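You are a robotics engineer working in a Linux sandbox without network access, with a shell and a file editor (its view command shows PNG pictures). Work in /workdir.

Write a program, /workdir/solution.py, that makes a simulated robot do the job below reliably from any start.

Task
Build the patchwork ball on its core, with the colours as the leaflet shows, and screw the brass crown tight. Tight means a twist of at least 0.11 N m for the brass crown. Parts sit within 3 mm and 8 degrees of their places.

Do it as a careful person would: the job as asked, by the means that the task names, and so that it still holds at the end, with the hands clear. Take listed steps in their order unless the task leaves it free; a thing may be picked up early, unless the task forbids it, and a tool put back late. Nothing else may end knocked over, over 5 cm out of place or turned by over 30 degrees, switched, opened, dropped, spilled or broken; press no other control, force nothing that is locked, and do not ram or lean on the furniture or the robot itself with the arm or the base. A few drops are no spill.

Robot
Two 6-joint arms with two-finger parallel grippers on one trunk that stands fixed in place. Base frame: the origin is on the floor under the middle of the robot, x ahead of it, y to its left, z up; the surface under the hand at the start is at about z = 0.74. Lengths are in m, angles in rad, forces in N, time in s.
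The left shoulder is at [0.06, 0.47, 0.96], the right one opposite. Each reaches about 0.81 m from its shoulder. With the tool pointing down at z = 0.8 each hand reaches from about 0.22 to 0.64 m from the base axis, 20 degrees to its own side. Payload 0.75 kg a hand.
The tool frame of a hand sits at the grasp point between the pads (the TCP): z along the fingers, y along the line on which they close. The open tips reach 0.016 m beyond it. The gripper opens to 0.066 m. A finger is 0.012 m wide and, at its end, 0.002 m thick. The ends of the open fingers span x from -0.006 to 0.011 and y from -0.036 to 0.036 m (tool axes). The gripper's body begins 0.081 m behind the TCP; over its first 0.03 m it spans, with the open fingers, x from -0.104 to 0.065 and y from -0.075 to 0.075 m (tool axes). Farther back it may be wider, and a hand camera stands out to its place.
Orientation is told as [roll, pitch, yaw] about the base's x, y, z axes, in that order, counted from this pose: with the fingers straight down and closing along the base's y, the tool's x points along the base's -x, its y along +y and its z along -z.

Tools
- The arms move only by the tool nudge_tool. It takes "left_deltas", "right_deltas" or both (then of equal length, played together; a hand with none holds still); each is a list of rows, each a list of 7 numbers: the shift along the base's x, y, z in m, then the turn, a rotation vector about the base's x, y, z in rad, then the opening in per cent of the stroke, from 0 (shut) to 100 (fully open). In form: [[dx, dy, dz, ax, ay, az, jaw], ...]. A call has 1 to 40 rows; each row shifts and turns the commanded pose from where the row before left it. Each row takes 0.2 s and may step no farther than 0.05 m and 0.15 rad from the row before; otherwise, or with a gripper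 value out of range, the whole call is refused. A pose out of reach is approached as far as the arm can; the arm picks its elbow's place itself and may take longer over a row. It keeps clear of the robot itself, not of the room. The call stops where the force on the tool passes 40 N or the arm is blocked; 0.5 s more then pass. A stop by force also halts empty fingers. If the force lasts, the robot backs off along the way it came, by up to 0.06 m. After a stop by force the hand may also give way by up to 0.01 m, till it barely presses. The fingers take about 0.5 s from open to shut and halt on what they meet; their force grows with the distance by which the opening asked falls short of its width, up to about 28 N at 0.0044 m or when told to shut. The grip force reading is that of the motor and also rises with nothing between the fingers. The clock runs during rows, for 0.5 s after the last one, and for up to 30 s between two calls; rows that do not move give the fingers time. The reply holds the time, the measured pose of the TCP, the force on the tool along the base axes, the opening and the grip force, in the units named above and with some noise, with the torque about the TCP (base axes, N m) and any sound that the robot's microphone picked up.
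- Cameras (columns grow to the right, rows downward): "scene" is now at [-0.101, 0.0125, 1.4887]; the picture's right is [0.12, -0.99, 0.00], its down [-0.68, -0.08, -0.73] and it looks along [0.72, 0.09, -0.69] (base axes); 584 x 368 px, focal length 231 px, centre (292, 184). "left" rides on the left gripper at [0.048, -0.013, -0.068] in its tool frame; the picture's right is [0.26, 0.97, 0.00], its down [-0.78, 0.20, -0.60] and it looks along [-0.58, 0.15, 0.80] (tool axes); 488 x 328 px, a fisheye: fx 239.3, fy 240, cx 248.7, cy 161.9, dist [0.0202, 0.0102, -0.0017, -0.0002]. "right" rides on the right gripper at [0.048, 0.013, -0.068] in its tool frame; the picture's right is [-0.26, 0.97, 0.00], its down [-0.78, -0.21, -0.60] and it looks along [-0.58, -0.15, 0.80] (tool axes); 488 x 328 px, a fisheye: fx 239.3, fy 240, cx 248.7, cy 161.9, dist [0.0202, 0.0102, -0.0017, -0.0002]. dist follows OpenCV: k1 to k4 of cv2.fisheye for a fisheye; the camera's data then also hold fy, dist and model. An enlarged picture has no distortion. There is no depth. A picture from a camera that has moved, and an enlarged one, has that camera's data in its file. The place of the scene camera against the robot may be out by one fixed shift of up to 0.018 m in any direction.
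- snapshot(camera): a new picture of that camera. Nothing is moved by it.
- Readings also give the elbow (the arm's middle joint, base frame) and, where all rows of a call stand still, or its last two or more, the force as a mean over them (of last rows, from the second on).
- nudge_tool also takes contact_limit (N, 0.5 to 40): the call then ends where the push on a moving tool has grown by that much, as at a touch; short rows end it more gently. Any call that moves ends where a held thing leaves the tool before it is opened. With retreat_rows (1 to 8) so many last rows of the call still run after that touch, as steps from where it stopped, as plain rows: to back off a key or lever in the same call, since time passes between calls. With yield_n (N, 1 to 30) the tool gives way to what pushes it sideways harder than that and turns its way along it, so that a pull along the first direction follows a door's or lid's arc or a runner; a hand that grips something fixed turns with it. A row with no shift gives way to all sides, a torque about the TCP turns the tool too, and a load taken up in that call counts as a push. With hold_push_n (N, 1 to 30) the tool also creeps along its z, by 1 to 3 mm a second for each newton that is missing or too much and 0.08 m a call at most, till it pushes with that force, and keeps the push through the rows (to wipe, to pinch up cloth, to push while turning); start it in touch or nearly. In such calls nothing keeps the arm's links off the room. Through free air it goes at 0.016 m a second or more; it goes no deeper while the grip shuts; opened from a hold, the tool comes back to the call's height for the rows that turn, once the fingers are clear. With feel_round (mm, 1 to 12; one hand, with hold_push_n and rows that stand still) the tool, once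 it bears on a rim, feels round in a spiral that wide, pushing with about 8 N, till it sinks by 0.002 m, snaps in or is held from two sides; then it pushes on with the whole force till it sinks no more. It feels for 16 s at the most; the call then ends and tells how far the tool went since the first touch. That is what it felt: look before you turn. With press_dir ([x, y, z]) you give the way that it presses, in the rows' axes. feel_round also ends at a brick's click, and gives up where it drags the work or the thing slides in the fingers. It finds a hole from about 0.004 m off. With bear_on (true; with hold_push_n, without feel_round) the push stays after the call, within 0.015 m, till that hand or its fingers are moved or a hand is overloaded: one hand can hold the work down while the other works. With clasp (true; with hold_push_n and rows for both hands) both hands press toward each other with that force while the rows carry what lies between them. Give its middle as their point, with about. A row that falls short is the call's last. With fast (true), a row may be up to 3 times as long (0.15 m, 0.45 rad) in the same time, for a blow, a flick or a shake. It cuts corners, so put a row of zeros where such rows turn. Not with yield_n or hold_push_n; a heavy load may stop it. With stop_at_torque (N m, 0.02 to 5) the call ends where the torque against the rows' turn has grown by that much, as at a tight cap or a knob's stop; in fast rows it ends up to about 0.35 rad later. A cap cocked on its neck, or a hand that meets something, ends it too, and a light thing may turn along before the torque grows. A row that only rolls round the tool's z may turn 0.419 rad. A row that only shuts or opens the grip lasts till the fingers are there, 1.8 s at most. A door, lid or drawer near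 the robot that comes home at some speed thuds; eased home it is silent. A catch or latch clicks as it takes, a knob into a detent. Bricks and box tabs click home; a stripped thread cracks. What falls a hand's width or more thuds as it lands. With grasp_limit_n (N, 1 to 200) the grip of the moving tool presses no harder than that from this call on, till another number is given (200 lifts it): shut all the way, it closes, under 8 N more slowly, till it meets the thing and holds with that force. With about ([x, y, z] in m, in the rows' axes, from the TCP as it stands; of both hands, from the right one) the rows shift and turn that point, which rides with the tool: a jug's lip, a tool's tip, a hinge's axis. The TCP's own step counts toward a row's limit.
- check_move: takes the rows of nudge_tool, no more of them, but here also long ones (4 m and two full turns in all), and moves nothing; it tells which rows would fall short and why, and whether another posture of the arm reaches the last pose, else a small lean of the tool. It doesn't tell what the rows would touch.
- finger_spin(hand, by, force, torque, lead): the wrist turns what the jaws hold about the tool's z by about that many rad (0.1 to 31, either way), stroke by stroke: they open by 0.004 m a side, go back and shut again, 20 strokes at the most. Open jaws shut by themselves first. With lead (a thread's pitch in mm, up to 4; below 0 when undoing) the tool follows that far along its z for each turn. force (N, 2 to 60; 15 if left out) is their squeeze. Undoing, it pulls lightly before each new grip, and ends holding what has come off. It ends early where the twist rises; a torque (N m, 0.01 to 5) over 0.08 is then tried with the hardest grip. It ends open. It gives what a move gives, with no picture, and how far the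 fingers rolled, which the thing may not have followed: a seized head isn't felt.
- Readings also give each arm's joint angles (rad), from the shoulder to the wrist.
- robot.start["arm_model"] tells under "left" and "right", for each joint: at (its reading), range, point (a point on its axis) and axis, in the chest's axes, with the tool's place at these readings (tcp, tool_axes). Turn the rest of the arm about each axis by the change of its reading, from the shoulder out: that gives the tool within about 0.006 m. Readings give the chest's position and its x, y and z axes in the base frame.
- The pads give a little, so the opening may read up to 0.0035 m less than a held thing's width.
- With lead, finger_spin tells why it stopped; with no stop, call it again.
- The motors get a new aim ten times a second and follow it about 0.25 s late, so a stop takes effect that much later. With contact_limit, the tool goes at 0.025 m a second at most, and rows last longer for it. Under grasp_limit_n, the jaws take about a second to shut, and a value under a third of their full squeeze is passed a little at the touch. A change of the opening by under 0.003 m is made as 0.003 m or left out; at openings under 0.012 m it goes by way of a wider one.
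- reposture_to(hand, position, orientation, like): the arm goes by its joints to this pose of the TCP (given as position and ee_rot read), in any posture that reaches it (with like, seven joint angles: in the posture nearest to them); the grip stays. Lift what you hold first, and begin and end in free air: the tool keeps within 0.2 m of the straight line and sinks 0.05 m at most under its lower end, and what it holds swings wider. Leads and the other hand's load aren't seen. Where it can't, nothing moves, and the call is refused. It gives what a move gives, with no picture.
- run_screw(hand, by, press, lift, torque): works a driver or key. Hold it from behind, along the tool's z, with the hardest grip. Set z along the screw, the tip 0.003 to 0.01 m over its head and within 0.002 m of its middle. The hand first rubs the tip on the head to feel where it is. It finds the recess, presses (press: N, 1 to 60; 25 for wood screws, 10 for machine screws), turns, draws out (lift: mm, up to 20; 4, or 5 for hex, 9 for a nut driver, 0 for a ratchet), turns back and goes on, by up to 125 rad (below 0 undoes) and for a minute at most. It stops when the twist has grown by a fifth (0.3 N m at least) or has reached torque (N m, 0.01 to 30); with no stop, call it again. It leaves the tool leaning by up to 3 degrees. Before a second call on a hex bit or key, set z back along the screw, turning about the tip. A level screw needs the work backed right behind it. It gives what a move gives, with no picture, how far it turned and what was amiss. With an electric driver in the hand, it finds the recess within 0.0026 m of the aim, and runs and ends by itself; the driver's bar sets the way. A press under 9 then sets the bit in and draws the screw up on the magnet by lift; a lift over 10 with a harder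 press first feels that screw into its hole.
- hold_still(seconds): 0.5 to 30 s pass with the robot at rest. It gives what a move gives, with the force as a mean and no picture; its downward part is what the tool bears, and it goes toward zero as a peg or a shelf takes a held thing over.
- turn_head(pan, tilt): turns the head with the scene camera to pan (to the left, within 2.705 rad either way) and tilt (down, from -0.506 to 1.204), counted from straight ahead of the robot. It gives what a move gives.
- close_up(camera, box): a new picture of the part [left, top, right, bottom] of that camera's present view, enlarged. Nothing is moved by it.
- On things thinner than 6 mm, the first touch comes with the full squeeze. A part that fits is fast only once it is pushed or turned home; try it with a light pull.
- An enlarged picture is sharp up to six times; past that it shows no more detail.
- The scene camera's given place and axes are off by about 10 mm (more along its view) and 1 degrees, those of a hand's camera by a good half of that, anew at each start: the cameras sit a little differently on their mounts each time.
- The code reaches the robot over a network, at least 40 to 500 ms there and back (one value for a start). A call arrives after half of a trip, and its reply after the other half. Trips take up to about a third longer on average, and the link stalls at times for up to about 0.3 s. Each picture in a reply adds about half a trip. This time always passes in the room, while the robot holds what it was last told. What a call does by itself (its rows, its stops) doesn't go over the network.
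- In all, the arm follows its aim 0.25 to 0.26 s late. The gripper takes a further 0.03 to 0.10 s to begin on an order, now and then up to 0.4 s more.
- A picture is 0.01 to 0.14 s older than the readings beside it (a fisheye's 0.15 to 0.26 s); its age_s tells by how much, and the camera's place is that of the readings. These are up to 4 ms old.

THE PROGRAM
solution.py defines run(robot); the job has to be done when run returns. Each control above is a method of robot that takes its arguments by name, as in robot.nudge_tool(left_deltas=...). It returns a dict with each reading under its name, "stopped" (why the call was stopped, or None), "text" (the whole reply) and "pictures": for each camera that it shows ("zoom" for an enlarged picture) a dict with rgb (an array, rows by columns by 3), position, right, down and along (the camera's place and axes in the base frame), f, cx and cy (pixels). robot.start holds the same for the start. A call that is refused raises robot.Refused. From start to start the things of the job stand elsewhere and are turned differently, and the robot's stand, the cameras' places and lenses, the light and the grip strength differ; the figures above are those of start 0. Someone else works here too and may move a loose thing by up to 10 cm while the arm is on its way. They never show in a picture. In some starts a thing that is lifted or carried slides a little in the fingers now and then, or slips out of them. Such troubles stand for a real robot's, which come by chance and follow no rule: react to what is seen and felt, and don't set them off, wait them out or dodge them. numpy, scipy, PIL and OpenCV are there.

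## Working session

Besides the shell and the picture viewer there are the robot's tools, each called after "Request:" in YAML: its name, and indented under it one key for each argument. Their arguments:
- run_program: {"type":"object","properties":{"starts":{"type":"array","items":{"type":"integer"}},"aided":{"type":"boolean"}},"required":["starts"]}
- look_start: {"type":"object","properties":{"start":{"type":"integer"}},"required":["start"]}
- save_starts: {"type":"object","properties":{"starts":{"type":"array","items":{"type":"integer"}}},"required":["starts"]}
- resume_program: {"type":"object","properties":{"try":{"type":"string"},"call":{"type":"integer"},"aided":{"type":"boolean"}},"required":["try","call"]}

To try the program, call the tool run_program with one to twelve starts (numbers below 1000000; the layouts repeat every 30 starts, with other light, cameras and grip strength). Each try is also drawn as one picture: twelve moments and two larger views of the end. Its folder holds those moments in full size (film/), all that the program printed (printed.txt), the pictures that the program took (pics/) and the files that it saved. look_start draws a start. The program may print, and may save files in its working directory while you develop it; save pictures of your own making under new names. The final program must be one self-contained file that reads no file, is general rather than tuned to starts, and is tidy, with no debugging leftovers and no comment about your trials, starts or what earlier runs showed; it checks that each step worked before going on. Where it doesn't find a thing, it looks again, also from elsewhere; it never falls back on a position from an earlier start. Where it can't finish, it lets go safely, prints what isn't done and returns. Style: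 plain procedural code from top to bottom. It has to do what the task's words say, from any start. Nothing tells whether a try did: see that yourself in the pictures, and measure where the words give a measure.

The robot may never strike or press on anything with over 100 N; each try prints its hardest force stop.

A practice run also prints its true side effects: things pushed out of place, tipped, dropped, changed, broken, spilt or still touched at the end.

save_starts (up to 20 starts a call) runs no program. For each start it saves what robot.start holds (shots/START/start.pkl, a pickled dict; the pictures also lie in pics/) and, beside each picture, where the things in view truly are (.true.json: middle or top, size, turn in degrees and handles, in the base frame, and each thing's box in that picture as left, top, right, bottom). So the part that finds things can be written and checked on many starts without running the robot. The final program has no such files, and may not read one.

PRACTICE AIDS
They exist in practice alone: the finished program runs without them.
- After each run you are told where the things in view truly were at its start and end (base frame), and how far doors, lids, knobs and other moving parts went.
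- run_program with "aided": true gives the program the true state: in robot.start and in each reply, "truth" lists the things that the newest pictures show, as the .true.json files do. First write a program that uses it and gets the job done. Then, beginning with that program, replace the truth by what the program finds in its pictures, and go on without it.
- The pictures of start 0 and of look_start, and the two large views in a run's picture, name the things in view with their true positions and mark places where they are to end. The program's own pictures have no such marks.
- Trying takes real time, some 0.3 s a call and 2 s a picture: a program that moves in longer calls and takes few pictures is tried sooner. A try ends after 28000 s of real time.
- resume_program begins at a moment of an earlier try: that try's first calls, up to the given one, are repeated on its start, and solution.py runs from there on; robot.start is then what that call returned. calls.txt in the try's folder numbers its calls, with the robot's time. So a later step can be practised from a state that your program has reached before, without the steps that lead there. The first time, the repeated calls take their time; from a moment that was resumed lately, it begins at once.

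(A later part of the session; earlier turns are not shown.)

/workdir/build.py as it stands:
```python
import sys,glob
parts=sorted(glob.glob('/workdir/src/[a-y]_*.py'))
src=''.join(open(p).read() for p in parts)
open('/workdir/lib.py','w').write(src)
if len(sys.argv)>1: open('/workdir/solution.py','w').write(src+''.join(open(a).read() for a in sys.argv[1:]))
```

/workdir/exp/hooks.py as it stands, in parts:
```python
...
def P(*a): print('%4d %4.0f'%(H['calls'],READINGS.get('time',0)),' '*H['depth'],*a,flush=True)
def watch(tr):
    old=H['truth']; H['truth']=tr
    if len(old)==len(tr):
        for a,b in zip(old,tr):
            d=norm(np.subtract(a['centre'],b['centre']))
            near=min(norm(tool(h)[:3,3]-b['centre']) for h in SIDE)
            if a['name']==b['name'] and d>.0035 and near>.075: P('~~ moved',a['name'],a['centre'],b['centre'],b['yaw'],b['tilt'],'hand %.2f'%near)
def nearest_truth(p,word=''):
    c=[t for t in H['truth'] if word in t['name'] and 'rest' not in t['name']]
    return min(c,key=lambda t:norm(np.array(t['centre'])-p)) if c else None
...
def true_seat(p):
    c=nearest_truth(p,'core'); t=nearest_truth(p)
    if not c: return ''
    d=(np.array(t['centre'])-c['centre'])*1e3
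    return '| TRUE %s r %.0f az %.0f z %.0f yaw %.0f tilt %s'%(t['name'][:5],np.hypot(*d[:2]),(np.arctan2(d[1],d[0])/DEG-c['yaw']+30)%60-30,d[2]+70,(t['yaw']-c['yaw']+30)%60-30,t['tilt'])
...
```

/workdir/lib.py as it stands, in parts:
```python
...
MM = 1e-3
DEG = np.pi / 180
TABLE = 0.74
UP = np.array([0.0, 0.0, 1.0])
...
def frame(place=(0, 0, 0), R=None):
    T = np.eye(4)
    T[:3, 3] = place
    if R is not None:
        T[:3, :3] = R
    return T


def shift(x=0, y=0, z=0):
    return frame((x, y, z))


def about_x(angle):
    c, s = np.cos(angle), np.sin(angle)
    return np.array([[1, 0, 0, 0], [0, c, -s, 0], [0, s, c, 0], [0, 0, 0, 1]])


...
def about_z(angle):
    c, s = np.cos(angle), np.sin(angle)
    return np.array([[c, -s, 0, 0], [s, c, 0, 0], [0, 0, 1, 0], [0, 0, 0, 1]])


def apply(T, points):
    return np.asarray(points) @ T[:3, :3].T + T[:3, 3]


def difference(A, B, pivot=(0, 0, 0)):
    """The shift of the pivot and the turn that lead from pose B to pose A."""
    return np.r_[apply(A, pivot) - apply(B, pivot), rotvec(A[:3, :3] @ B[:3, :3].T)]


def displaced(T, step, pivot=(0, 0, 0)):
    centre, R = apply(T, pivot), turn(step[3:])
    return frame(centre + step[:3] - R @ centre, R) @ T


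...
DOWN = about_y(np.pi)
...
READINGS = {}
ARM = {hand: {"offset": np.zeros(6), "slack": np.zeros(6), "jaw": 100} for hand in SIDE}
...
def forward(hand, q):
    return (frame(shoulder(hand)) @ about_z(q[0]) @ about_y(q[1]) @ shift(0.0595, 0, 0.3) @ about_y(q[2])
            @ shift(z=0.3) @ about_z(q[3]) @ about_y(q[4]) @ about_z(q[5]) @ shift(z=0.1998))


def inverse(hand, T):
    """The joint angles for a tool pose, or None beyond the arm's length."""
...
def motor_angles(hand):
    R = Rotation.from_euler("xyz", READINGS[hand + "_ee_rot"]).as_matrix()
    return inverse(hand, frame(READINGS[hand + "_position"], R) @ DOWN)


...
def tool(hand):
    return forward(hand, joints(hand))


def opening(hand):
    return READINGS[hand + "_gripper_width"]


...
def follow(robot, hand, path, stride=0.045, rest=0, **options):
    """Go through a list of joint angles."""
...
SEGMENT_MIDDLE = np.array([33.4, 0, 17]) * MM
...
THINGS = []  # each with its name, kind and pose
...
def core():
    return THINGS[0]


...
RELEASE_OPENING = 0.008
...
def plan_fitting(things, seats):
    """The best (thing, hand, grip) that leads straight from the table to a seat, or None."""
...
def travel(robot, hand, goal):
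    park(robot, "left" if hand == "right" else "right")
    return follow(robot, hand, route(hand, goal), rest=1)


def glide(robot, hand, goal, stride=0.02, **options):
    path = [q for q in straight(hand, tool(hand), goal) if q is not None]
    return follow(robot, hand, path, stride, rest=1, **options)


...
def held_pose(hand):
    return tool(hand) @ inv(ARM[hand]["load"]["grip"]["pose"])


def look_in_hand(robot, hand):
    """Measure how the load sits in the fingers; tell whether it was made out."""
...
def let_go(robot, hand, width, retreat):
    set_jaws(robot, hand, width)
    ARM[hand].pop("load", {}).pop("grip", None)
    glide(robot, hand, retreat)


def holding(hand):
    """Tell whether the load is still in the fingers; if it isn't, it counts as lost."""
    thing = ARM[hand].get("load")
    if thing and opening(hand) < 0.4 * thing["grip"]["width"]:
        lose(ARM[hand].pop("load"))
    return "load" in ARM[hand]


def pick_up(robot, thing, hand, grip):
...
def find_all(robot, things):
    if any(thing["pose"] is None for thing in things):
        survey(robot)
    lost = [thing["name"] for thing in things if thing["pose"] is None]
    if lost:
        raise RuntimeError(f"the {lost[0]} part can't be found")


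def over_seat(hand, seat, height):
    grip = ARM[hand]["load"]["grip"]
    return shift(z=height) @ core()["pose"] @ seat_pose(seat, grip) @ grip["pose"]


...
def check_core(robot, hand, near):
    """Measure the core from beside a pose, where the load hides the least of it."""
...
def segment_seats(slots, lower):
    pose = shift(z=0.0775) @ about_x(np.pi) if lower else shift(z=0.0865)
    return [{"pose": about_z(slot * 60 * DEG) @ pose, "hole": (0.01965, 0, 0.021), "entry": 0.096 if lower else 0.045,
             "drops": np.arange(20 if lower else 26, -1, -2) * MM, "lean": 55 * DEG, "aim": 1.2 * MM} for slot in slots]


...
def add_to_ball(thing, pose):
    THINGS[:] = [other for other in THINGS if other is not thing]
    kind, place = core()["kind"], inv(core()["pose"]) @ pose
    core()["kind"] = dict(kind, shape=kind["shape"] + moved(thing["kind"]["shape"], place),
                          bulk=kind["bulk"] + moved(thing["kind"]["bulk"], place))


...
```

```bash
cd /workdir; OMP_NUM_THREADS=1 timeout 500 python3 k1.py 2>&1 | cut -c1-260; cat k2.py | head -40; sed -n 170,203p runs/019_start0/printed.txt | grep -v "~~" | cut -c1-150
```

```text
10 left off 22 rms mm [1.69 1.48 0.57] deg [0.25 0.22 0.13]
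10 left off+mount 22 rms mm [0.59 0.35 0.54] deg [0.1  0.09 0.11]
10 left +flex 22 rms mm [0.39 0.39 0.51] deg [0.11 0.11 0.12]
    off [ 1.12 -0.1   1.14 -2.12  2.38  0.46] mnt [ 0.21 -0.77 -0.87] [ 0.34 -0.05 -0.08] flex [-0.    0.01 -0.44  0.09  0.83  0.41] lash [0. 0. 0. 0. 0. 0.]
10 left +lash g 22 rms mm [0.39 0.38 0.51] deg [0.11 0.12 0.11]
    off [ 1.12 -0.09  1.12 -2.12  2.37  0.46] mnt [ 0.21 -0.78 -0.84] [ 0.33 -0.05 -0.07] flex [-0.    0.01 -0.45 -0.06  0.74  0.07] lash [ 0.   -0.    0.04  0.02  0.04  0.08]
10 left +lash dir 22 rms mm [0.38 0.37 0.51] deg [0.11 0.11 0.12]
    off [ 1.13 -0.04  0.68 -2.14  2.35  0.45] mnt [ 0.09 -0.63 -1.03] [ 0.33 -0.07 -0.05] flex [ 0.    0.01 -0.34  0.04  0.85  0.42] lash [-0.03  0.    0.01  0.01  0.01 -0.02]
10 right off 22 rms mm [0.75 0.83 0.69] deg [0.24 0.25 0.13]
10 right off+mount 22 rms mm [0.55 0.57 0.62] deg [0.07 0.07 0.09]
10 right +flex 22 rms mm [0.37 0.46 0.4 ] deg [0.11 0.15 0.09]
    off [-0.48 -1.87  1.72  2.42 -1.96 -0.2 ] mnt [-0.77 -1.49 -0.71] [-0.24  0.04  0.29] flex [-0.    0.06 -0.03  0.71 -1.15 -0.34] lash [0. 0. 0. 0. 0. 0.]
10 right +lash g 22 rms mm [0.36 0.44 0.41] deg [0.1  0.15 0.09]
    off [-0.48 -1.79  1.21  2.43 -1.58 -0.19] mnt [-0.76 -1.49 -0.7 ] [-0.25  0.04  0.29] flex [ 0.    0.06  0.08  1.   -0.92 -0.02] lash [-0.   -0.07  0.05 -0.05 -0.44 -0.07]
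10 right +lash dir 22 rms mm [0.36 0.43 0.37] deg [0.11 0.15 0.09]
    off [-0.47 -1.76  1.6   2.41 -1.96 -0.2 ] mnt [-0.85 -1.6  -0.66] [-0.23  0.01  0.3 ] flex [ 0.    0.05  0.01  0.68 -1.19 -0.28] lash [ 0.01  0.04  0.05 -0.03  0.03 -0.02]
29 left off 22 rms mm [1.18 1.03 0.59] deg [0.12 0.13 0.14]
29 left off+mount 22 rms mm [0.42 0.47 0.44] deg [0.1  0.11 0.11]
29 left +flex 22 rms mm [0.42 0.44 0.32] deg [0.13 0.08 0.13]
    off [ 0.6  -0.84  0.56 -2.02  0.03  1.86] mnt [ 0.16 -0.76 -1.36] [-0.01 -0.15 -0.1 ] flex [ 0.    0.04 -0.08  0.66  0.31  0.66] lash [0. 0. 0. 0. 0. 0.]
29 left +lash g 22 rms mm [0.38 0.44 0.32] deg [0.13 0.08 0.12]
    off [ 0.6  -0.84  0.54 -2.02  0.08  1.88] mnt [ 0.17 -0.8  -1.34] [-0.01 -0.15 -0.11] flex [ 0.    0.04 -0.08  0.48  0.55  0.08] lash [ 0.   -0.03  0.02  0.02 -0.11  0.12]
29 left +lash dir 22 rms mm [0.41 0.42 0.32] deg [0.13 0.08 0.11]
    off [ 0.61 -0.91  0.84 -2.01  0.08  1.89] mnt [ 0.23 -0.92 -1.12] [-0.01 -0.15 -0.12] flex [-0.    0.04 -0.14  0.72  0.3   0.24] lash [ 0.03 -0.    0.01  0.01  0.03 -0.04]
29 right off 22 rms mm [1.09 1.23 0.54] deg [0.21 0.17 0.1 ]
29 right off+mount 22 rms mm [0.28 0.27 0.43] deg [0.08 0.08 0.08]
29 right +flex 22 rms mm [0.29 0.22 0.39] deg [0.08 0.08 0.09]
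    off [-0.04 -0.09  0.89 -0.23  0.7  -0.03] mnt [-0.3  -0.38 -1.61] [0.17 0.14 0.19] flex [-0.    0.   -0.21  0.61  0.15  0.15] lash [0. 0. 0. 0. 0. 0.]
29 right +lash g 22 rms mm [0.29 0.22 0.39] deg [0.08 0.08 0.09]
    off [-0.04 -0.1   0.92 -0.22  0.67 -0.04] mnt [-0.31 -0.4  -1.6 ] [0.17 0.14 0.19] flex [-0.    0.   -0.23  0.44  0.14 -0.04] lash [ 0.   -0.    0.04  0.03  0.03  0.03]
29 right +lash dir 22 rms mm [0.26 0.22 0.33] deg [0.08 0.08 0.09]
    off [-0.04 -0.07  0.93 -0.22  0.76 -0.06] mnt [-0.31 -0.38 -1.63] [0.17 0.13 0.19] flex [-0.   -0.   -0.22  0.57  0.03  0.25] lash [-0.    0.    0.03 -0.02  0.06 -0.02]
[ 0.   10.25  4.79 -0.01  0.21  0.01] [0.   0.78 0.07 0.13 0.07 0.03]
import pickle,numpy as np
from xlib import *
from scipy.optimize import least_squares
np.set_printoptions(precision=1,suppress=True,linewidth=170)
def jac(h,q):
    A=Rz(q[0]); B=A@Ry(q[1]+q[2]); C=B@Rz(q[3]); Dd=C@Ry(q[4]); R=Dd@Rz(q[5])
    s=SH[h]; e=s+A@Ry(q[1])@[0.0595,0,0.3]; w=e+B@[0,0,0.3]; t=w+R@[0,0,.1998]
    P,Ax=[s,s,e,w,w,w],[np.array([0,0,1.]),A[:,1],A[:,1],B[:,2],C[:,1],R[:,2]]
    return np.array([np.r_[np.cross(a,t-p),a] for p,a in zip(P,Ax)]).T
for run in ('005_start10','009_start10','009_start29'):
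  L=pickle.load(open(f'runs/{run}/log.pkl','rb'))
  for h in ('left','right'):
    M=[r for t,r in L if t=='mv' and r['h']==h]
    if len(M)<8: continue
    q=np.array([r['q'] for r in M]); tau=np.array([-jac(h,r['q']).T@np.r_[r['F'],r['T']] for r in M])
    def E(x):
        return np.array([ik(h,fk(h,r['qc'])[0]+x[:3],fk(h,r['qc'])[1]@rv(x[3:6])) for r in M])-q
    f=lambda x:(E(x)-tau/x[6:12]-x[12:]*[0,1,1,0,1,0]).ravel()*1e3
    x=least_squares(f,np.r_[np.zeros(6),200,200,200,20,20,20,np.zeros(6)],x_scale='jac').x
    d=np.diff(q,axis=0); e=E(x)[1:]*1e3; t=tau[1:]
    print(run,h,len(M),'off',x[:6]*1e3,'k',x[6:12],'sag',x[12:]*1e3,'res',f(x).reshape(-1,6).std(0))
    for j in range(6):
        u,n=d[:,j]>.01,d[:,j]<-.01
        print('   j',j,'up %.1f+-%.1f dn %.1f+-%.1f   tau up %.2f+-%.2f dn %.2f+-%.2f'%(e[u,j].mean(),e[u,j].std(),e[n,j].mean(),e[n,j].std(),t[u,j].mean(),t[u,j].std(),t[n,j].mean(),t[n,j].std()))
 231  445   #72 look_in_hand n1 0.45 [1.6 0.2 0.8] [1.  1.4 4.2]
 231  445   #73 look_in_hand n22 0.48 [ 1.4  0.3 -3.6] [3.7 4.6 4.4]
 231  445   seat miss [ 21.8 -12.9  52.7] [ 1.9 -8.9  0.9] F [-5.1, 16.3, 31.9] w 52.3
 234  452   #74 check_core n1 0.54 [ 3.  5. -0.] [-0.1 -0.1  1.5]
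 236  454   #75 look_in_hand n1 0.55 [ 1.4 -2.7 -4.1] [-4.6 -2.9  3.8]
 236  454   #76 look_in_hand n22 0.55 [ 1.4 -2.7 -9.1] [-4.6 -2.9  3.8]
 238  457   settle [-1.2 -2.6 -0.4] 1 [ 0.   0.6 -0.3] 0.2
 240  459   #77 look_in_hand n1 0.56 [ 0.6  0.  -1.9] [-2.1 -2.8 -0.9]
 240  459   #78 look_in_hand n22 0.69 [ 2.6  0.7 -3.3] [-5.8 17.3 -1.9]
 240  459   seat miss [ 7.3 -2.1 81.6] [ -3.2 -18.5  -2.2] F [2.8, -2.4, 4.4] w 49.4
 243  463   #79 check_core n1 0.61 [-0.9  1.2 -0.3] [-0.1 -0.1  1.8]
 245  466   #80 look_in_hand n1 0.63 [-0.1  0.1  0.1] [-0.3  0.3  0.1]
 248  471   settle [-3.4 -1.8  0.6] 2 [-0.3 -0.1  1. ] 0.4
 250  472   #81 look_in_hand n1 0.64 [-0.3 -0.3 -2.9] [-1.3 -9.3  1.3]
 250  472   seat miss [ 3.1 -2.7 91.4] [-3.1  7.9 -2. ] F [7.2, -9.6, 6.6] w 49.0
 253  477   #82 check_core n1 0.65 [ 0.4 -0.7 -0.2] [-0.1 -0.1  0.6]
 255  480   #83 look_in_hand n1 0.63 [-0.  -0.1 -0.2] [ 0.1 -0.8  0.1]
 256  481   settle [-1.1 -0.4  0.2] 0 [-1.1 -0.4  0.2] 0.3
 258  483   #84 look_in_hand n1 0.67 [ 0.  -0.1 -0. ] [0.4 0.2 0.3]
 258  483   seat miss [ 1.2  0.8 80.7] [ 0.2 -0.1  0.1] F [1.2, -2.9, 2.3] w 48.9
 259  483   !! nudge_tool [('stopped', 'stopped in row 9 (left hand): the force on the tool passed its limit at 40 N (the readings are from after the 
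 260  486   #85 look_in_hand n1 0.58 [ 2.8 -1.4 -2.5] [ 1.4 -1.6  6.6]
 260  486   #86 look_in_hand n22 0.63 [  3.4  -2.1 -11.1] [  2.  -13.7   8.2]
```

```bash
cd /workdir; OMP_NUM_THREADS=1 timeout 500 python3 k2.py 2>&1 | cut -c1-260; grep -v "~~" runs/019_start0/printed.txt | grep -n "seat miss\|settle\|INSPECT\|TAKE\|=====" | sed -n 1,60p | cut -c1-130
```

```text
009_start10 left 24 off [ -0.6  -0.    8.7  17.3 -13.    1.6] k [2.5e+02 2.7e+10 4.2e+02 1.7e+09 7.3e+08 2.5e+01] sag [391882.2    -20.1     -7.3     -0.      -1.1      0. ] res [ 3.  10.1  4.1  4.2  4.4  3. ]
   j 0 up 2.2+-1.3 dn -3.7+-1.7   tau up 0.09+-0.36 dn -0.21+-0.42
   j 1 up -10.6+-2.4 dn -29.1+-4.8   tau up -0.83+-0.92 dn -0.53+-0.66
   j 2 up -1.4+-2.3 dn -15.3+-4.6   tau up 2.63+-0.65 dn -3.21+-1.06
   j 3 up 3.0+-1.7 dn -3.8+-3.0   tau up 0.00+-0.21 dn 0.04+-0.19
   j 4 up 0.9+-3.8 dn -2.8+-4.0   tau up -1.82+-1.43 dn 1.39+-1.19
   j 5 up 3.7+-3.1 dn -3.9+-2.0   tau up 0.07+-0.02 dn -0.09+-0.05
009_start10 right 24 off [ -1.3  -0.7  12.1 -19.5 -16.   -0. ] k [6.5e+02 6.7e+10 4.7e+02 1.6e+02 1.7e+09 3.1e+01] sag [-1.1e+11 -2.8e+01 -1.9e-01 -6.7e-13 -2.9e+00  0.0e+00] res [ 4.1 11.5  5.   5.3  4.8  5.2]
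   j 0 up 5.0+-2.0 dn -2.1+-2.0   tau up 0.23+-0.67 dn -0.28+-0.77
   j 1 up -16.9+-2.3 dn -39.7+-5.9   tau up -1.29+-1.55 dn -0.24+-0.94
   j 2 up 6.1+-4.2 dn -10.0+-4.1   tau up 2.90+-1.48 dn -4.11+-0.96
   j 3 up 5.2+-3.1 dn -3.9+-4.1   tau up -0.03+-0.18 dn -0.08+-0.25
   j 4 up 0.7+-3.4 dn -5.6+-4.0   tau up -2.67+-1.87 dn 1.49+-1.77
   j 5 up 5.2+-2.6 dn -3.4+-5.0   tau up 0.08+-0.05 dn -0.09+-0.04
009_start29 left 24 off [ -0.4  -0.3   7.3  15.6 -13.3  -0.6] k [2.8e+02 1.8e+10 4.5e+02 8.9e+08 3.4e+08 1.9e+01] sag [367127.1    -17.9    -10.6      0.       1.4      0. ] res [ 4.3 10.2  5.2  4.3  3.9  3.5]
   j 0 up 3.8+-1.2 dn -4.7+-1.1   tau up 0.18+-0.37 dn -0.34+-0.63
   j 1 up -8.3+-2.9 dn -27.3+-3.8   tau up -0.94+-0.87 dn -0.66+-0.89
   j 2 up -4.4+-2.1 dn -18.9+-4.7   tau up 2.58+-0.95 dn -3.23+-0.89
   j 3 up 3.6+-3.3 dn -2.8+-2.7   tau up -0.06+-0.18 dn 0.05+-0.22
   j 4 up 2.8+-3.4 dn 0.5+-3.3   tau up -1.81+-1.41 dn 1.39+-1.30
   j 5 up 4.4+-3.7 dn -6.1+-3.4   tau up 0.08+-0.03 dn -0.11+-0.04
009_start29 right 24 off [ -0.8   0.2  10.9 -22.6 -13.7  -2.5] k [1.0e+03 5.1e+10 3.7e+02 6.5e+02 1.4e+09 1.6e+01] sag [-5.5e+08 -2.1e+01 -1.4e+01 -5.3e-11  1.2e+00  0.0e+00] res [ 2.9 12.8  5.5  5.3  5.5  5. ]
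   j 0 up 3.9+-2.0 dn -0.3+-1.4   tau up 0.32+-0.74 dn -0.31+-0.66
   j 1 up -8.5+-2.3 dn -33.9+-6.6   tau up -0.91+-1.38 dn 0.29+-0.78
   j 2 up -4.8+-2.8 dn -24.9+-5.1   tau up 3.39+-0.92 dn -3.70+-0.92
   j 3 up 2.2+-5.9 dn -2.8+-3.7   tau up -0.00+-0.20 dn -0.04+-0.19
   j 4 up 5.1+-5.3 dn -1.0+-3.1   tau up -2.38+-1.78 dn 1.77+-2.06
   j 5 up 6.6+-5.6 dn -6.8+-5.0   tau up 0.09+-0.02 dn -0.11+-0.05
1:   0    0  ===== prepare 
19:  37   86  TAKE blue left at [426.1  39.  755.4] lean 2 cost 0.4 q [-0.9  1.   1.1 -0.   1.1 -0.7]
21:  44   98   settle [-2.4 -1.4 -2.7] 3 [1.1 0.1 3.4] 0.3
25:  50  110   settle [1.7 0.3 0.3] 1 [-0.1  1.2  0.4] 0.2
28:  53  113   TAKE core right at [546.  -84.5 790. ] lean 25 cost 0.0 q [ 0.8  1.   0.8 -0.4  1.1 -1.9]
30:  58  125    settle [ 0.4 -0.2 -1. ] 0 [ 0.4 -0.2 -1. ] 0.1
35:  65  138   TAKE core left at [455.3 -10.6 791.5] lean 25 cost 0.0 q [-0.8  0.9  1.  -0.3  0.9 -2.3]
37:  73  158    settle [-2.8  0.5 -2.4] 3 [-1.8  2.8 -5.5] 0.9
50:  94  212  ===== fit_part red
51:  94  212  TAKE red left at [424.8 259.5 776.6] lean 1 cost 0.1 q [-0.5  0.5  1.9  0.   0.8 -0.5]
53:  99  223   settle [-0.6  0.1 -2.2] 1 [-0.7 -0.1 -0.5] 0.1
59: 108  236   settle [-0.5  0.1  3.5] 1 [0.9 0.7 1.6] 0.4
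61: 110  238   seat miss [-0.5  0.6 82.7] [-0.6  0.1 -0.1] F [-2.8, 3.9, 1.9] w 52.4
63: 112  242   seat miss [-0.5 -0.6  2.2] [0.3 0.4 0.3] F [-0.5, -0.6, 4.0] w 52.4
65: 115  245  #31 INSPECT ok | TRUE red b r 32 az -1 z 57 yaw 0 tilt 178
67: 115  245  ===== fit_part red
68: 115  245  TAKE red left at [522.2 331.9 776.5] lean 3 cost 0.1 q [-0.3  0.7  1.5 -0.   1.1 -0.2]
70: 119  254   settle [ 0.3  0.  -1.1] 0 [ 0.3  0.  -1.1] 0.3
76: 127  268   settle [0.2 0.6 0.2] 0 [0.2 0.6 0.2] 0.2
78: 129  270   seat miss [ 0.9  0.9 79.8] [-0.3  0.7  0.3] F [6.1, -8.7, 2.9] w 52.4
80: 131  273   seat miss [ 0.3 -0.  16.3] [ 0.4  1.4 -0.9] F [-1.1, 1.4, 12.1] w 52.4
83: 138  285   settle [1.3 0.8 0. ] 1 [0.8 0.6 1.1] 0.1
86: 140  287   seat miss [ 3.3  0.6 90.3] [-2.  14.2  0.8] F [6.8, -6.6, 4.6] w 52.4
89: 148  299   settle [1.2 0.9 2.1] 2 [-0.3  0.6 -0.2] 0.2
91: 150  301   seat miss [ 0.7  1.4 83.4] [2.2 2.6 0.1] F [-3.9, 6.7, 0.8] w 52.4
97: 154  316   settle [-0.3 -1.  -0.1] 0 [-0.3 -1.  -0.1] 0.3
105: 165  325  TAKE red left at [286.1 183.3 754. ] lean 5 cost 0.1 q [-1.   0.4  2.1  0.2  0.6 -1.1]
107: 170  338   settle [-1.4  0.8 -0.6] 1 [-0.8 -0.4  0.5] 0.2
113: 180  355   settle [-0.9 -0.9 -0.9] 2 [-0.3 -0.9 -0.6] 0.4
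115: 182  357   seat miss [ 1.2 -0.2 83.9] [0.8 1.2 0.2] F [2.7, -1.4, 4.5] w 52.4
121: 187  373   settle [-0.3  1.3 -0.8] 0 [-0.3  1.3 -0.8] 0.3
123: 190  377  TAKE red left at [282.6 185.5 755.6] lean 2 cost 0.1 q [-1.   0.4  2.1  0.   0.7 -0.9]
125: 196  384   settle [ 1.2  1.  -0.7] 2 [-0.8  0.6 -0.2] 0.5
131: 207  403   settle [-0.8 -1.3  1.3] 3 [0.2 1.1 0.2] 0.2
133: 209  405   seat miss [ 2.7  0.7 86.7] [1.6 3.8 1.1] F [1.1, 0.8, 2.9] w 52.4
136: 212  418   settle [ 0.2 -0.2  0.2] 0 [ 0.2 -0.2  0.2] 0.4
138: 215  421  TAKE red left at [313.3 188.3 754.6] lean 2 cost 0.1 q [-0.9  0.5  2.   0.   0.7 -0.9]
140: 219  426   settle [-0.1  1.  -1.1] 0 [-0.1  1.  -1.1] 0.2
146: 227  441   settle [ 0.7 -0.  -0.1] 0 [ 0.7 -0.  -0.1] 0.4
148: 229  442   seat miss [-0.   1.  80.4] [-0.7  1.  -0.5] F [1.2, -3.2, 3.2] w 52.3
151: 231  445   seat miss [ 21.8 -12.9  52.7] [ 1.9 -8.9  0.9] F [-5.1, 16.3, 31.9] w 52.3
155: 238  457   settle [-1.2 -2.6 -0.4] 1 [ 0.   0.6 -0.3] 0.2
158: 240  459   seat miss [ 7.3 -2.1 81.6] [ -3.2 -18.5  -2.2] F [2.8, -2.4, 4.4] w 49.4
161: 248  471   settle [-3.4 -1.8  0.6] 2 [-0.3 -0.1  1. ] 0.4
163: 250  472   seat miss [ 3.1 -2.7 91.4] [-3.1  7.9 -2. ] F [7.2, -9.6, 6.6] w 49.0
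166: 256  481   settle [-1.1 -0.4  0.2] 0 [-1.1 -0.4  0.2] 0.3
168: 258  483   seat miss [ 1.2  0.8 80.7] [ 0.2 -0.1  0.1] F [1.2, -2.9, 2.3] w 48.9
172: 260  486   seat miss [12.  -5.8 72.5] [ 1.4  9.6 -4. ] F [-4.0, 4.8, 1.4] w 49.1
175: 264  501   settle [ 2.   0.4 -0.6] 1 [1.7 0.9 0.9] 0.5
182: 267  504  TAKE red left at [305.1 187.3 754.6] lean 2 cost 0.1 q [-0.9  0.5  2.   0.   0.7 -1.4]
184: 271  512   settle [-1.   0.5 -1. ] 0 [-1.   0.5 -1. ] 0.1
190: 284  535   settle [-3.2  0.7 -6.1] 5 [-0.4  1.1 -0.6] 0.4
193: 286  537   seat miss [ -4.2  -0.4 102.2] [ 0.3 29.9  1.3] F [-0.9, 1.5, 4.3] w 52.3
196: 291  553   settle [-2.7  1.1 -0. ] 1 [1.7 0.2 0.3] 0.5
203: 294  556  TAKE red left at [312.2 197.  755.7] lean 1 cost 0.1 q [-0.9  0.5  2.   0.   0.7 -1.9]
205: 300  566   settle [-0.8 -0.4 -2.9] 2 [0.  0.7 0.1] 0.1
211: 314  592   settle [-4.3 -0.7 -4.9] 6 [-0.2 -2.1  3.6] 0.6
214: 316  594   seat miss [-1.   0.9 91.4] [0.1 7.8 2.7] F [0.2, 0.6, 5.2] w 52.3
217: 319  606   settle [-0.3  0.3 -0.5] 0 [-0.3  0.3 -0.5] 0.6
219: 322  610  TAKE red left at [318.4 202.9 755.1] lean 2 cost 0.1 q [-0.8  0.5  2.   0.   0.7 -0.8]
```

```bash
cd /workdir; cat > exp/x1.py <<'E'
RESUME='/workdir/runs/019_start29/state1.pkl'
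def experiment(robot):
    h='left'; np.set_printoptions(precision=1,suppress=True,linewidth=200)
    T=shift(.36,.05,.95)@about_z(40*DEG)@DOWN
    travel(robot,h,shift(z=.03)@T); glide(robot,h,T)
    raw=lambda:forward(h,motor_angles(h))
    T0=raw(); cum=np.zeros(3); L=[]
    def go(tag,d,n,rows=1,rest=0):
        nonlocal cum
        for i in range(n):
            rep=robot.nudge_tool(left_deltas=[[*(np.array(d)*1e-3/rows),0,0,0,100]]*rows+[[0]*6+[100]]*rest); READINGS.update(rep); cum=cum+np.array(d)*1e-3
            C=frame(cum)@T0; e=difference(raw(),C); L.append((tag,cum.copy(),raw(),rep['left_wrist_force'],rep['left_torque']))
            print(tag,'%.1f'%rep['time'],e[:3]*1e3,e[3:]*1e3,'q',(motor_angles(h)-inverse(h,C))*1e3,rep['left_wrist_force'])
        return rep
    rep=go('zero',(0,0,0),4); print(rep['text'])
    go('dn',(0,0,-1),8); go('up',(0,0,1.5),9); go('x+',(1,0,0),7); go('x-',(-1,0,0),8); go('dn8',(0,0,-8),6,4); go('zero',(0,0,0),2,1,3)
    pickle.dump((T0,L),open('micro.pkl','wb'))
E
python3 build.py exp/hooks.py exp/x1.py
```

```text
(no output)
```

Request:
resume_program:
  try: "019_start29"
  call: 63
  aided: true

```text
start 29: the program ran to its end; ended at 196 s after 46 calls; force stops 0; side effects: none; picture: runs/020_start29/film.png
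truly, at the start (base frame, m): ball core stand middle [0.432, 0.063, 0.81], turned -138.0 degrees; red ball segment middle [0.384, 0.304, 0.773], turned -166.0 degrees; blue ball segment middle [0.491, 0.249, 0.773], turned -166.0 degrees; cream ball segment middle [0.364, 0.382, 0.773], turned -166.0 degrees; red ball segment middle [0.451, 0.404, 0.773], turned -166.0 degrees; blue ball segment middle [0.471, 0.327, 0.773], turned -166.0 degrees; cream ball segment middle [0.404, 0.227, 0.773], turned -166.0 degrees; blue ball segment middle [0.64, -0.045, 0.761], turned 1.0 degrees; cream ball segment middle [0.547, -0.137, 0.761], turned -5.0 degrees; red ball segment middle [0.422, -0.069, 0.761], turned 13.0 degrees; blue ball segment middle [0.594, -0.262, 0.761], turned -45.0 degrees; cream ball segment middle [0.534, -0.431, 0.761], turned 104.0 degrees; red ball segment middle [0.47, -0.211, 0.761], turned -95.0 degrees; gold braid ring middle [0.665, -0.15, 0.768], turned -90.0 degrees; brass crown middle [0.594, 0.04, 0.756], turned -95.0 degrees; segment peg board middle [0.441, 0.319, 0.757], turned -76.0 degrees
truly, at the end (base frame, m): ball core stand middle [0.313, 0.005, 0.81], turned -142.0 degrees; red ball segment middle [0.384, 0.304, 0.773], turned -166.0 degrees; blue ball segment middle [0.491, 0.249, 0.773], turned -166.0 degrees; cream ball segment middle [0.364, 0.382, 0.773], turned -166.0 degrees; red ball segment middle [0.451, 0.404, 0.773], turned -166.0 degrees; blue ball segment middle [0.471, 0.327, 0.773], turned -166.0 degrees; cream ball segment middle [0.404, 0.227, 0.773], turned -166.0 degrees; blue ball segment middle [0.64, -0.045, 0.761], turned 1.0 degrees; cream ball segment middle [0.547, -0.137, 0.761], turned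 -5.0 degrees; red ball segment middle [0.422, -0.069, 0.761], turned 13.0 degrees; blue ball segment middle [0.594, -0.262, 0.761], turned -45.0 degrees; cream ball segment middle [0.534, -0.431, 0.761], turned 104.0 degrees; red ball segment middle [0.47, -0.211, 0.761], turned -95.0 degrees; gold braid ring middle [0.665, -0.15, 0.768], turned -90.0 degrees; brass crown middle [0.594, 0.04, 0.756], turned -95.0 degrees; segment peg board middle [0.441, 0.319, 0.757], turned -76.0 degrees
, 6.4, -2.4]
up 170.5 [-0.3  2.7 -7.4] [12.5  8.5  3.6] q [ 2.5  5.7 15.   0.2 -5.6 -1.4] [-7.0, 9.6, -2.9]
up 171.3 [-0.3  2.8 -7.8] [15.3  8.3  3.7] q [ 1.9  7.3 13.7  1.9 -3.6 -2.1] [-5.5, 8.0, -2.8]
up 172.1 [-0.3  2.9 -8.9] [15.3  8.3  3.7] q [ 2.   7.2 17.4  2.  -7.3 -2.1] [-6.1, 7.4, -2.2]
x+ 172.9 [-0.5  1.8 -5.9] [10.3  6.5  3.5] q [ 1.   5.  11.2  0.6 -4.  -2.7] [-7.6, 10.1, -2.4]
x+ 173.7 [-1.4  1.7 -5.9] [10.3  6.5  3.5] q [-0.5  3.  14.6  0.6 -5.3 -4.2] [-7.9, 9.3, -2.3]
x+ 174.5 [-1.4  2.  -4.6] [8.8 5.2 5.4] q [-0.3 -0.2 15.8  0.8 -5.2 -5.9] [-8.7, 11.1, -2.5]
x+ 175.3 [-1.2  1.7 -4.1] [7.3 3.9 7.3] q [-0.4 -0.5 14.6  1.  -5.7 -8. ] [-8.0, 11.4, -2.6]
x+ 176.1 [-1.3  1.8 -4.5] [7.3 3.9 8.3] q [-0.4 -1.  16.8  1.  -7.3 -9.1] [-9.5, 10.8, -1.3]
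x+ 177.2 [-1.1  1.8 -4.2] [ 7.3  3.9 10.3] q [ -0.1  -0.5  15.    1.   -5.9 -10.7] [-9.8, 11.4, -2.8]
x+ 178.0 [-0.8  1.9 -4.8] [ 7.3  3.9 10.3] q [  0.5   0.   16.1   1.   -7.5 -10.2] [-10.1, 10.8, -3.1]
x- 178.8 [ 0.3  1.9 -4.8] [ 7.3  3.9 10.3] q [ 2.2  2.9 11.1  1.  -5.5 -8.4] [-4.8, 7.2, -1.4]
x- 179.6 [ 1.4  1.9 -4.8] [ 7.3  3.9 10.3] q [ 3.9  5.7  6.1  1.  -3.4 -6.6] [-2.6, 3.0, 0.4]
x- 180.4 [ 2.5  1.9 -4.8] [ 7.3  3.9 10.3] q [ 5.7  8.6  1.2  1.  -1.4 -4.8] [1.2, -2.2, 1.4]
x- 181.3 [ 3.5  1.9 -5.3] [ 7.3  3.9 10.3] q [ 7.2 11.3 -1.8  1.  -1.2 -3.2] [5.1, -5.1, 3.2]
x- 182.1 [ 4.   2.7 -8.1] [10.2  6.5 11.5] q [ 9.1 14.2  2.5  0.6 -4.5 -2.6] [5.0, -8.6, 1.2]
x- 182.9 [ 4.8  2.9 -8.5] [11.7  7.9 11.5] q [10.7 17.4 -1.6  0.4 -1.6 -1. ] [6.6, -8.2, 2.7]
x- 183.9 [  5.    3.8 -10.5] [15.3  8.4 10.7] q [11.4 18.2  3.8  2.  -4.6  0.4] [5.4, -6.5, 0.8]
x- 184.7 [  5.9   3.7 -10.5] [15.3  8.4 12.7] q [12.7 20.8 -0.8  2.  -2.7 -0.2] [8.4, -9.3, 0.0]
dn8 186.1 [ 5.6  3.7 -8.4] [13.8  7.1 12.6] q [12.2 18.1 -3.1  2.2  0.4 -0.7] [5.5, -8.1, 1.2]
dn8 187.5 [ 5.4  3.9 -6.5] [10.2  6.5 12.5] q [12.7 13.7 -1.8  0.6  0.3  0.2] [6.3, -6.4, 2.5]
dn8 188.9 [ 5.2  3.5 -4.2] [ 6.5  3.2 12.3] q [11.7  9.4 -2.2  1.2 -0.  -0.7] [2.9, -4.1, 1.7]
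dn8 190.3 [ 5.2  3.9 -2.3] [ 3.6  0.5 12.1] q [12.   3.8  1.2  1.7 -1.8 -0.5] [2.7, -2.5, 2.4]
dn8 191.8 [5.  3.8 0.4] [ 0.7 -0.7 12. ] q [11.8 -0.7 -0.1  1.   0.9 -0.4] [2.0, -0.7, 2.6]
dn8 193.2 [5.  3.9 0.3] [ 0.7 -0.7 12. ] q [11.9 -1.   0.7  1.   0.4 -0.3] [0.8, -0.1, 2.9]
zero 194.6 [ 5.   3.8 -0.4] [ 0.  0. 10.] q [12.2 -0.2  1.8  0.  -1.6  2.1] [-0.3, 0.6, 2.6]
zero 196.0 [ 4.8  3.9 -0.7] [ 1.5  1.3 10.1] q [12.1  0.8  1.  -0.2  0.1  2. ] [-0.2, 0.5, 2.5]
 109  196  END
```

```bash
cd /workdir; sed -n 1,32p runs/020_start29/printed.txt | cut -c1-200
```

```text
zero 155.9 [ 0.   0.4 -0.4] [-0. -0. -0.] q [ 0.4 -1.3  3.5  0.  -2.3  0.4] [-0.5, 0.8, 3.7]
zero 156.8 [-0.   0.5 -0.5] [0.7 0.7 0. ] q [ 0.6 -0.7  2.9 -0.1 -1.2  0.5] [-1.3, 0.8, 2.3]
zero 157.6 [ 0.1  0.5 -0.7] [0.7 0.7 0. ] q [ 0.8 -0.4  3.  -0.1 -1.7  0.7] [-1.4, 1.7, 2.3]
zero 158.3 [ 0.1  0.6 -0.9] [0.7 0.7 0. ] q [ 0.9 -0.7  4.2 -0.1 -2.5  0.7] [-1.1, 0.8, 2.1]
time: 158.3
left_position: [0.3621, 0.0516, 0.9473]
left_ee_rot: [0.003, -0.038, 0.728]
left_wrist_force: [-1.1, 0.8, 2.1]
left_mean force: [-1.15, 0.89, 2.4]
left_torque: [0.02, 0.1, -0.06]
left_gripper_width: 0.066
left_gripper_force: 0.1
left_joint angles: [0.96, 0.602, 0.0, 1.058, -0.038, 1.489, 1.691]
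left_elbow: [0.1861, 0.2911, 1.1737]
right_position: [0.3008, -0.5509, 1.0792]
right_ee_rot: [-0.004, -0.009, -0.016]
right_wrist_force: [2.4, 0.7, 1.0]
right_mean force: [2.28, 0.02, 0.27]
right_torque: [-0.01, -0.01, -0.08]
right_gripper_width: 0.066
right_gripper_force: 0.1
right_joint angles: [-0.323, -0.351, 0.0, 1.866, 0.0, 1.618, -0.309]
right_elbow: [0.0151, -0.4551, 1.262]
left joints allow a turn about the tool's z of: [4.712, -1.222]
chest position: [0.0001, 0.0002, 0.9601]
chest axes: [[1.0, 0.0, 0.0], [0.0, 1.0, 0.0], [0.0, 0.0, 1.0]]
head pan, tilt: [0.0, 0.899]
dn 159.2 [ 0.5  0.2 -1.2] [2.9 1.2 1.1] q [ 0.8  3.7 -2.3  0.6  1.8 -0.3] [-1.8, 2.4, 1.7]
dn 160.0 [ 0.5  0.3 -0.4] [2.9 1.2 1.1] q [ 0.9  3.  -3.9  0.6  3.9 -0.1] [-1.8, 1.6, 2.0]
dn 160.8 [ 0.4  0.5 -1.9] [2.2 0.6 1.1] q [ 0.9  1.9  3.2  0.8 -2.9 -0.4] [1.5, -2.6, 3.1]
dn 161.6 [ 0.6  0.3 -1.1] [-0. -0.  1.] q [ 1.3  0.9  2.1  0.  -3.   0.2] [0.3, -0.4, 2.7]
dn 162.4 [ 0.4  0.6 -1.9] [0.7 0.7 1. ] q [ 1.3  0.6  5.3 -0.1 -4.9  0.1] [1.4, -3.7, 3.5]
```

```bash
cd /workdir; cat > exp/x2.py <<'E'
RESUME='/workdir/runs/019_start29/state1.pkl'
def trim(robot, hand, goal, point, tolerance=0.5*MM):
    log=[]
    for _ in range(5):
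        T=tool(hand); miss=difference(goal,T,point)[:3]*[1,1,0]; log.append((miss[:2]*1e3).round(1).tolist())
        if norm(miss)<tolerance or len(log)==5: break
        lever=T[:3,:3]@np.add(point,0.1998*UP)
        follow(robot,hand,[inverse(hand,displaced(T,np.r_[0,0,0,0.9*np.cross(lever,miss)/(lever@lever)],-0.1998*UP))],rest=1)
    return log
def truth_miss(h,seat):
    p=held_pose(h); m=apply(p,(.0333,0,.021)); t=nearest_truth(m); c=nearest_truth(m,'core')
    e=(np.array(t['centre'])-c['centre']+[0,0,.07])-(m-core()['pose'][:3,3]); R=(core()['pose']@seat['pose'])[:3,:3]@about_x(np.pi)[:3,:3]
    return 'true-est %s tilt %s/%.1f'%(e@R*1e3,t['tilt'],np.arccos(p[2,2])/DEG)
def experiment(robot):
    for name,slot,offs in (('red',0,[(0,0),(1,0),(2,0),(3,0),(0,1.5),(0,-1.5),(-1,0),(0,2.5),(0,-2.5),(-2,0),(1,0)]),('red',3,[(0,0),(1,0),(2,0),(3,0),(0,1.5),(0,-1.5),(-1,0),(0,2.5),(0,-2.5),(-2,0),(1,0)])):
        seats=segment_seats((slot,),True); seat=seats[0]
        while True:
            things=[t for t in THINGS if t['name']==name]; find_all(robot,things); things=[t for t in things if t['pose'][2,2]<0]
            plan=plan_fitting(things,seats)
            if pick_up(robot,*plan): break
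        h=plan[1]; check_core(robot,h,over_seat(h,seat,seat['entry']+.025)); H['quiet']=1
        for dr,dt in offs:
            off=frame((core()['pose']@about_z(slot*60*DEG))[:3,:3]@[dr*MM,dt*MM,0])
            travel(robot,h,off@over_seat(h,seat,seat['entry']+.02))
            if not holding(h): return
            look_in_hand(robot,h)
            g=ARM[h]['load']['grip']['pose']; pt=apply(inv(g),(.01965,0,.042)); goal=off@over_seat(h,seat,seat['entry'])
            glide(robot,h,goal,.006); log=trim(robot,h,goal,pt)
            P('OFF',dr,dt,'trim',log,'dz %.1f'%(difference(tool(h),goal)[2]*1e3),truth_miss(h,seat))
            glide(robot,h,shift(z=seat['entry']-.011-(apply(held_pose(h),(.01965,0,.042))[2]-TABLE-.0355))@tool(h),.003); d=difference(tool(h),goal,pt)
            look_in_hand(robot,h); g2=ARM[h]['load']['grip']['pose']
            P('    ->',d[:3]*1e3,'swing',difference(inv(g2),inv(g))[3:]/DEG,'Fz',READINGS[h+'_wrist_force'][2])
            if (dr,dt)!=offs[-1] or len(offs)!=len(set(offs)) and H.setdefault('n',0)<len(offs)-1: glide(robot,h,shift(z=.02)@tool(h),.006)
            H['n']=H.get('n',0)+1
        H['n']=0; thing=ARM[h]['load']; P('RELEASE')
        let_go(robot,h,opening(h)+RELEASE_OPENING,shift(z=.02)@tool(h)); H['quiet']=0
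        add_to_ball(thing,core()['pose']@seat['pose']); P(true_seat(apply(core()['pose']@seat['pose'],SEGMENT_MIDDLE)))
E
sed -i "s/if a\['name'\]==b\['name'\] and d>.0035 and near>.075:/if a['name']==b['name'] and d>.0035 and near>.075 and max(a['centre'][2],b['centre'][2])<(.82 if 'core' in a['name'] else .78):/" exp/hooks.py
python3 build.py exp/hooks.py exp/x2.py
```

```text
(no output)
```

Request:
resume_program:
  try: "019_start29"
  call: 63
  aided: true

```text
start 29: the program ran to its end; ended at 407 s after 209 calls; force stops 0; side effects: none; picture: runs/021_start29/film.png
truly, at the start (base frame, m): ball core stand middle [0.432, 0.063, 0.81], turned -138.0 degrees; red ball segment middle [0.384, 0.304, 0.773], turned -166.0 degrees; blue ball segment middle [0.491, 0.249, 0.773], turned -166.0 degrees; cream ball segment middle [0.364, 0.382, 0.773], turned -166.0 degrees; red ball segment middle [0.451, 0.404, 0.773], turned -166.0 degrees; blue ball segment middle [0.471, 0.327, 0.773], turned -166.0 degrees; cream ball segment middle [0.404, 0.227, 0.773], turned -166.0 degrees; blue ball segment middle [0.64, -0.045, 0.761], turned 1.0 degrees; cream ball segment middle [0.547, -0.137, 0.761], turned -5.0 degrees; red ball segment middle [0.422, -0.069, 0.761], turned 13.0 degrees; blue ball segment middle [0.594, -0.262, 0.761], turned -45.0 degrees; cream ball segment middle [0.534, -0.431, 0.761], turned 104.0 degrees; red ball segment middle [0.47, -0.211, 0.761], turned -95.0 degrees; gold braid ring middle [0.665, -0.15, 0.768], turned -90.0 degrees; brass crown middle [0.594, 0.04, 0.756], turned -95.0 degrees; segment peg board middle [0.441, 0.319, 0.757], turned -76.0 degrees
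truly, at the end (base frame, m): ball core stand middle [0.313, 0.005, 0.81], turned -142.0 degrees; red ball segment middle [0.286, -0.018, 0.875], turned -142.0 degrees; blue ball segment middle [0.49, 0.25, 0.773], turned -166.0 degrees; cream ball segment middle [0.363, 0.383, 0.773], turned -166.0 degrees; red ball segment middle [0.34, 0.025, 0.797], turned 38.0 degrees; blue ball segment middle [0.47, 0.328, 0.773], turned -166.0 degrees; cream ball segment middle [0.403, 0.228, 0.773], turned -166.0 degrees; blue ball segment middle [0.64, -0.045, 0.761], turned 1.0 degrees; cream ball segment middle [0.547, -0.137, 0.761], turned -5.0 degrees; red ball segment middle [0.422, -0.069, 0.761], turned 13.0 degrees; blue ball segment middle [0.594, -0.262, 0.761], turned -45.0 degrees; cream ball segment middle [0.534, -0.431, 0.761], turned 104.0 degrees; red ball segment middle [0.47, -0.211, 0.761], turned -95.0 degrees; gold braid ring middle [0.665, -0.15, 0.768], turned -90.0 degrees; brass crown middle [0.594, 0.04, 0.756], turned -95.0 degrees; segment peg board middle [0.44, 0.32, 0.757], turned -76.0 degrees
1 z 57 yaw 0 tilt 180
 168  278  TAKE red left at [381.2 305.1 777.4] lean 2 cost 0.1 q [-0.5  0.3  2.1  0.   0.7 -0.8]
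 170  284   #3 look_at n3 0.64 [ 0.9 -1.8  1.4] [ 0.1 -0.3  1.2]
 174  289   settle [ 0.4 -0.1 -2.5] 2 [0.6 0.2 0.7] 0.6
 175  291  grip True w 52.4/53.6
 177  293  #4 look_in_hand n1 0.66 [-0.2  0.6 -1.3] [1.2 0.4 0.2]
 179  298  #5 check_core n1 0.70 [-0.6  0.3 -0.7] [ 0.1 -0.  -0.3]
 184  304  OFF 0 0 trim [[-1.4, -1.1], [-0.6, -0.5], [0.3, 0.2]] dz -0.4 true-est [-0.7 -0.1 -1. ] tilt 179/179.7
 186  306      -> [ -0.7  -0.9 -10.3] swing [0.1 0.1 0.1] Fz 2.8
 194  316  OFF 1 0 trim [[-1.6, 0.0], [1.5, 0.1], [-0.6, 0.0], [0.9, -0.9], [0.2, 0.7]] dz 1.9 true-est [-1.4  0.2 -1.3] tilt 180/179.6
 196  318      -> [ 0.3 -1.2 -6.5] swing [ 0.2 -0.3  0.1] Fz 5.0
 200  323  OFF 2 0 trim [[0.2, 0.3]] dz 4.2 true-est [-1.3  0.1 -0.6] tilt 180/179.6
 202  325      -> [  0.9   0.4 -10.9] swing [-0.1 -0.1 -0. ] Fz 3.4
 210  335  OFF 3 0 trim [[1.1, 1.4], [-0.6, -3.4], [0.5, 1.2], [0.5, 1.0], [-1.1, -1.8]] dz 1.4 true-est [-0.9 -0.  -1. ] tilt 179/179.4
 212  337      -> [ 2.1 -0.  -6.3] swing [-0.  0.  0.] Fz 5.5
 220  346  OFF 0 1.5 trim [[-0.4, 0.6], [0.4, -1.1], [0.4, -1.5], [0.3, -1.0], [0.2, 1.7]] dz -0.1 true-est [-0.5  0.2 -1.4] tilt 180/179.6
 222  348      -> [-0.9 -4.6 -5.2] swing [-0.4 -3.2 -0.2] Fz 5.3
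 226  354  OFF 0 -1.5 trim [[0.1, 0.4]] dz 4.2 true-est [-0.7 -0.3 -0.8] tilt 180/179.6
 228  356      -> [ 0.7 -1.1 -9.8] swing [-0.3  0.1 -0.1] Fz 3.2
 236  365  OFF -1 0 trim [[-1.5, -0.7], [-0.0, -0.9], [0.6, -1.6], [0.2, 1.6], [0.3, -1.0]] dz 0.2 true-est [-0.5  0.6 -0.7] tilt 180/179.8
 238  367      -> [ 0.6 -1.3 -5.6] swing [0.3 0.1 0.1] Fz 6.3
 246  377  OFF 0 2.5 trim [[-0.7, 1.6], [0.8, -0.6], [0.7, -0.1], [-1.1, -0.8], [1.0, -1.8]] dz -4.6 true-est [-1.  -0.3 -0.9] tilt 179/179.4
 248  378      -> [-1.   0.4 -5.8] swing [-0.1 -0.7 -0.1] Fz 4.7
 252  384  OFF 0 -2.5 trim [[-0.0, -0.2]] dz 0.5 true-est [-0.8  0.4 -1. ] tilt 180/179.7
 254  385      -> [ 0.9 -1.4 -6.2] swing [ 0.5 -0.2  0.1] Fz 4.2
 258  391  OFF -2 0 trim [[0.4, 0.3]] dz 1.8 true-est [-1.1  0.3 -1.2] tilt 180/179.7
 260  392      -> [-0.9 -1.5 -9.8] swing [-0.2  0.6 -0.1] Fz 3.5
 268  402  OFF 1 0 trim [[0.1, 0.7], [0.8, -2.0], [0.6, -1.3], [-0.8, -0.2], [1.2, 0.8]] dz 0.3 true-est [-1.4  0.2 -0.7] tilt 180/179.6
 270  404      -> [-0.7 -3.4 -5.2] swing [ 0.1 -1.3  0. ] Fz 5.0
 270  404  RELEASE
 272  407  | TRUE ball  r 0 az 22 z 70 yaw 0 tilt 0
 272  407  END
```

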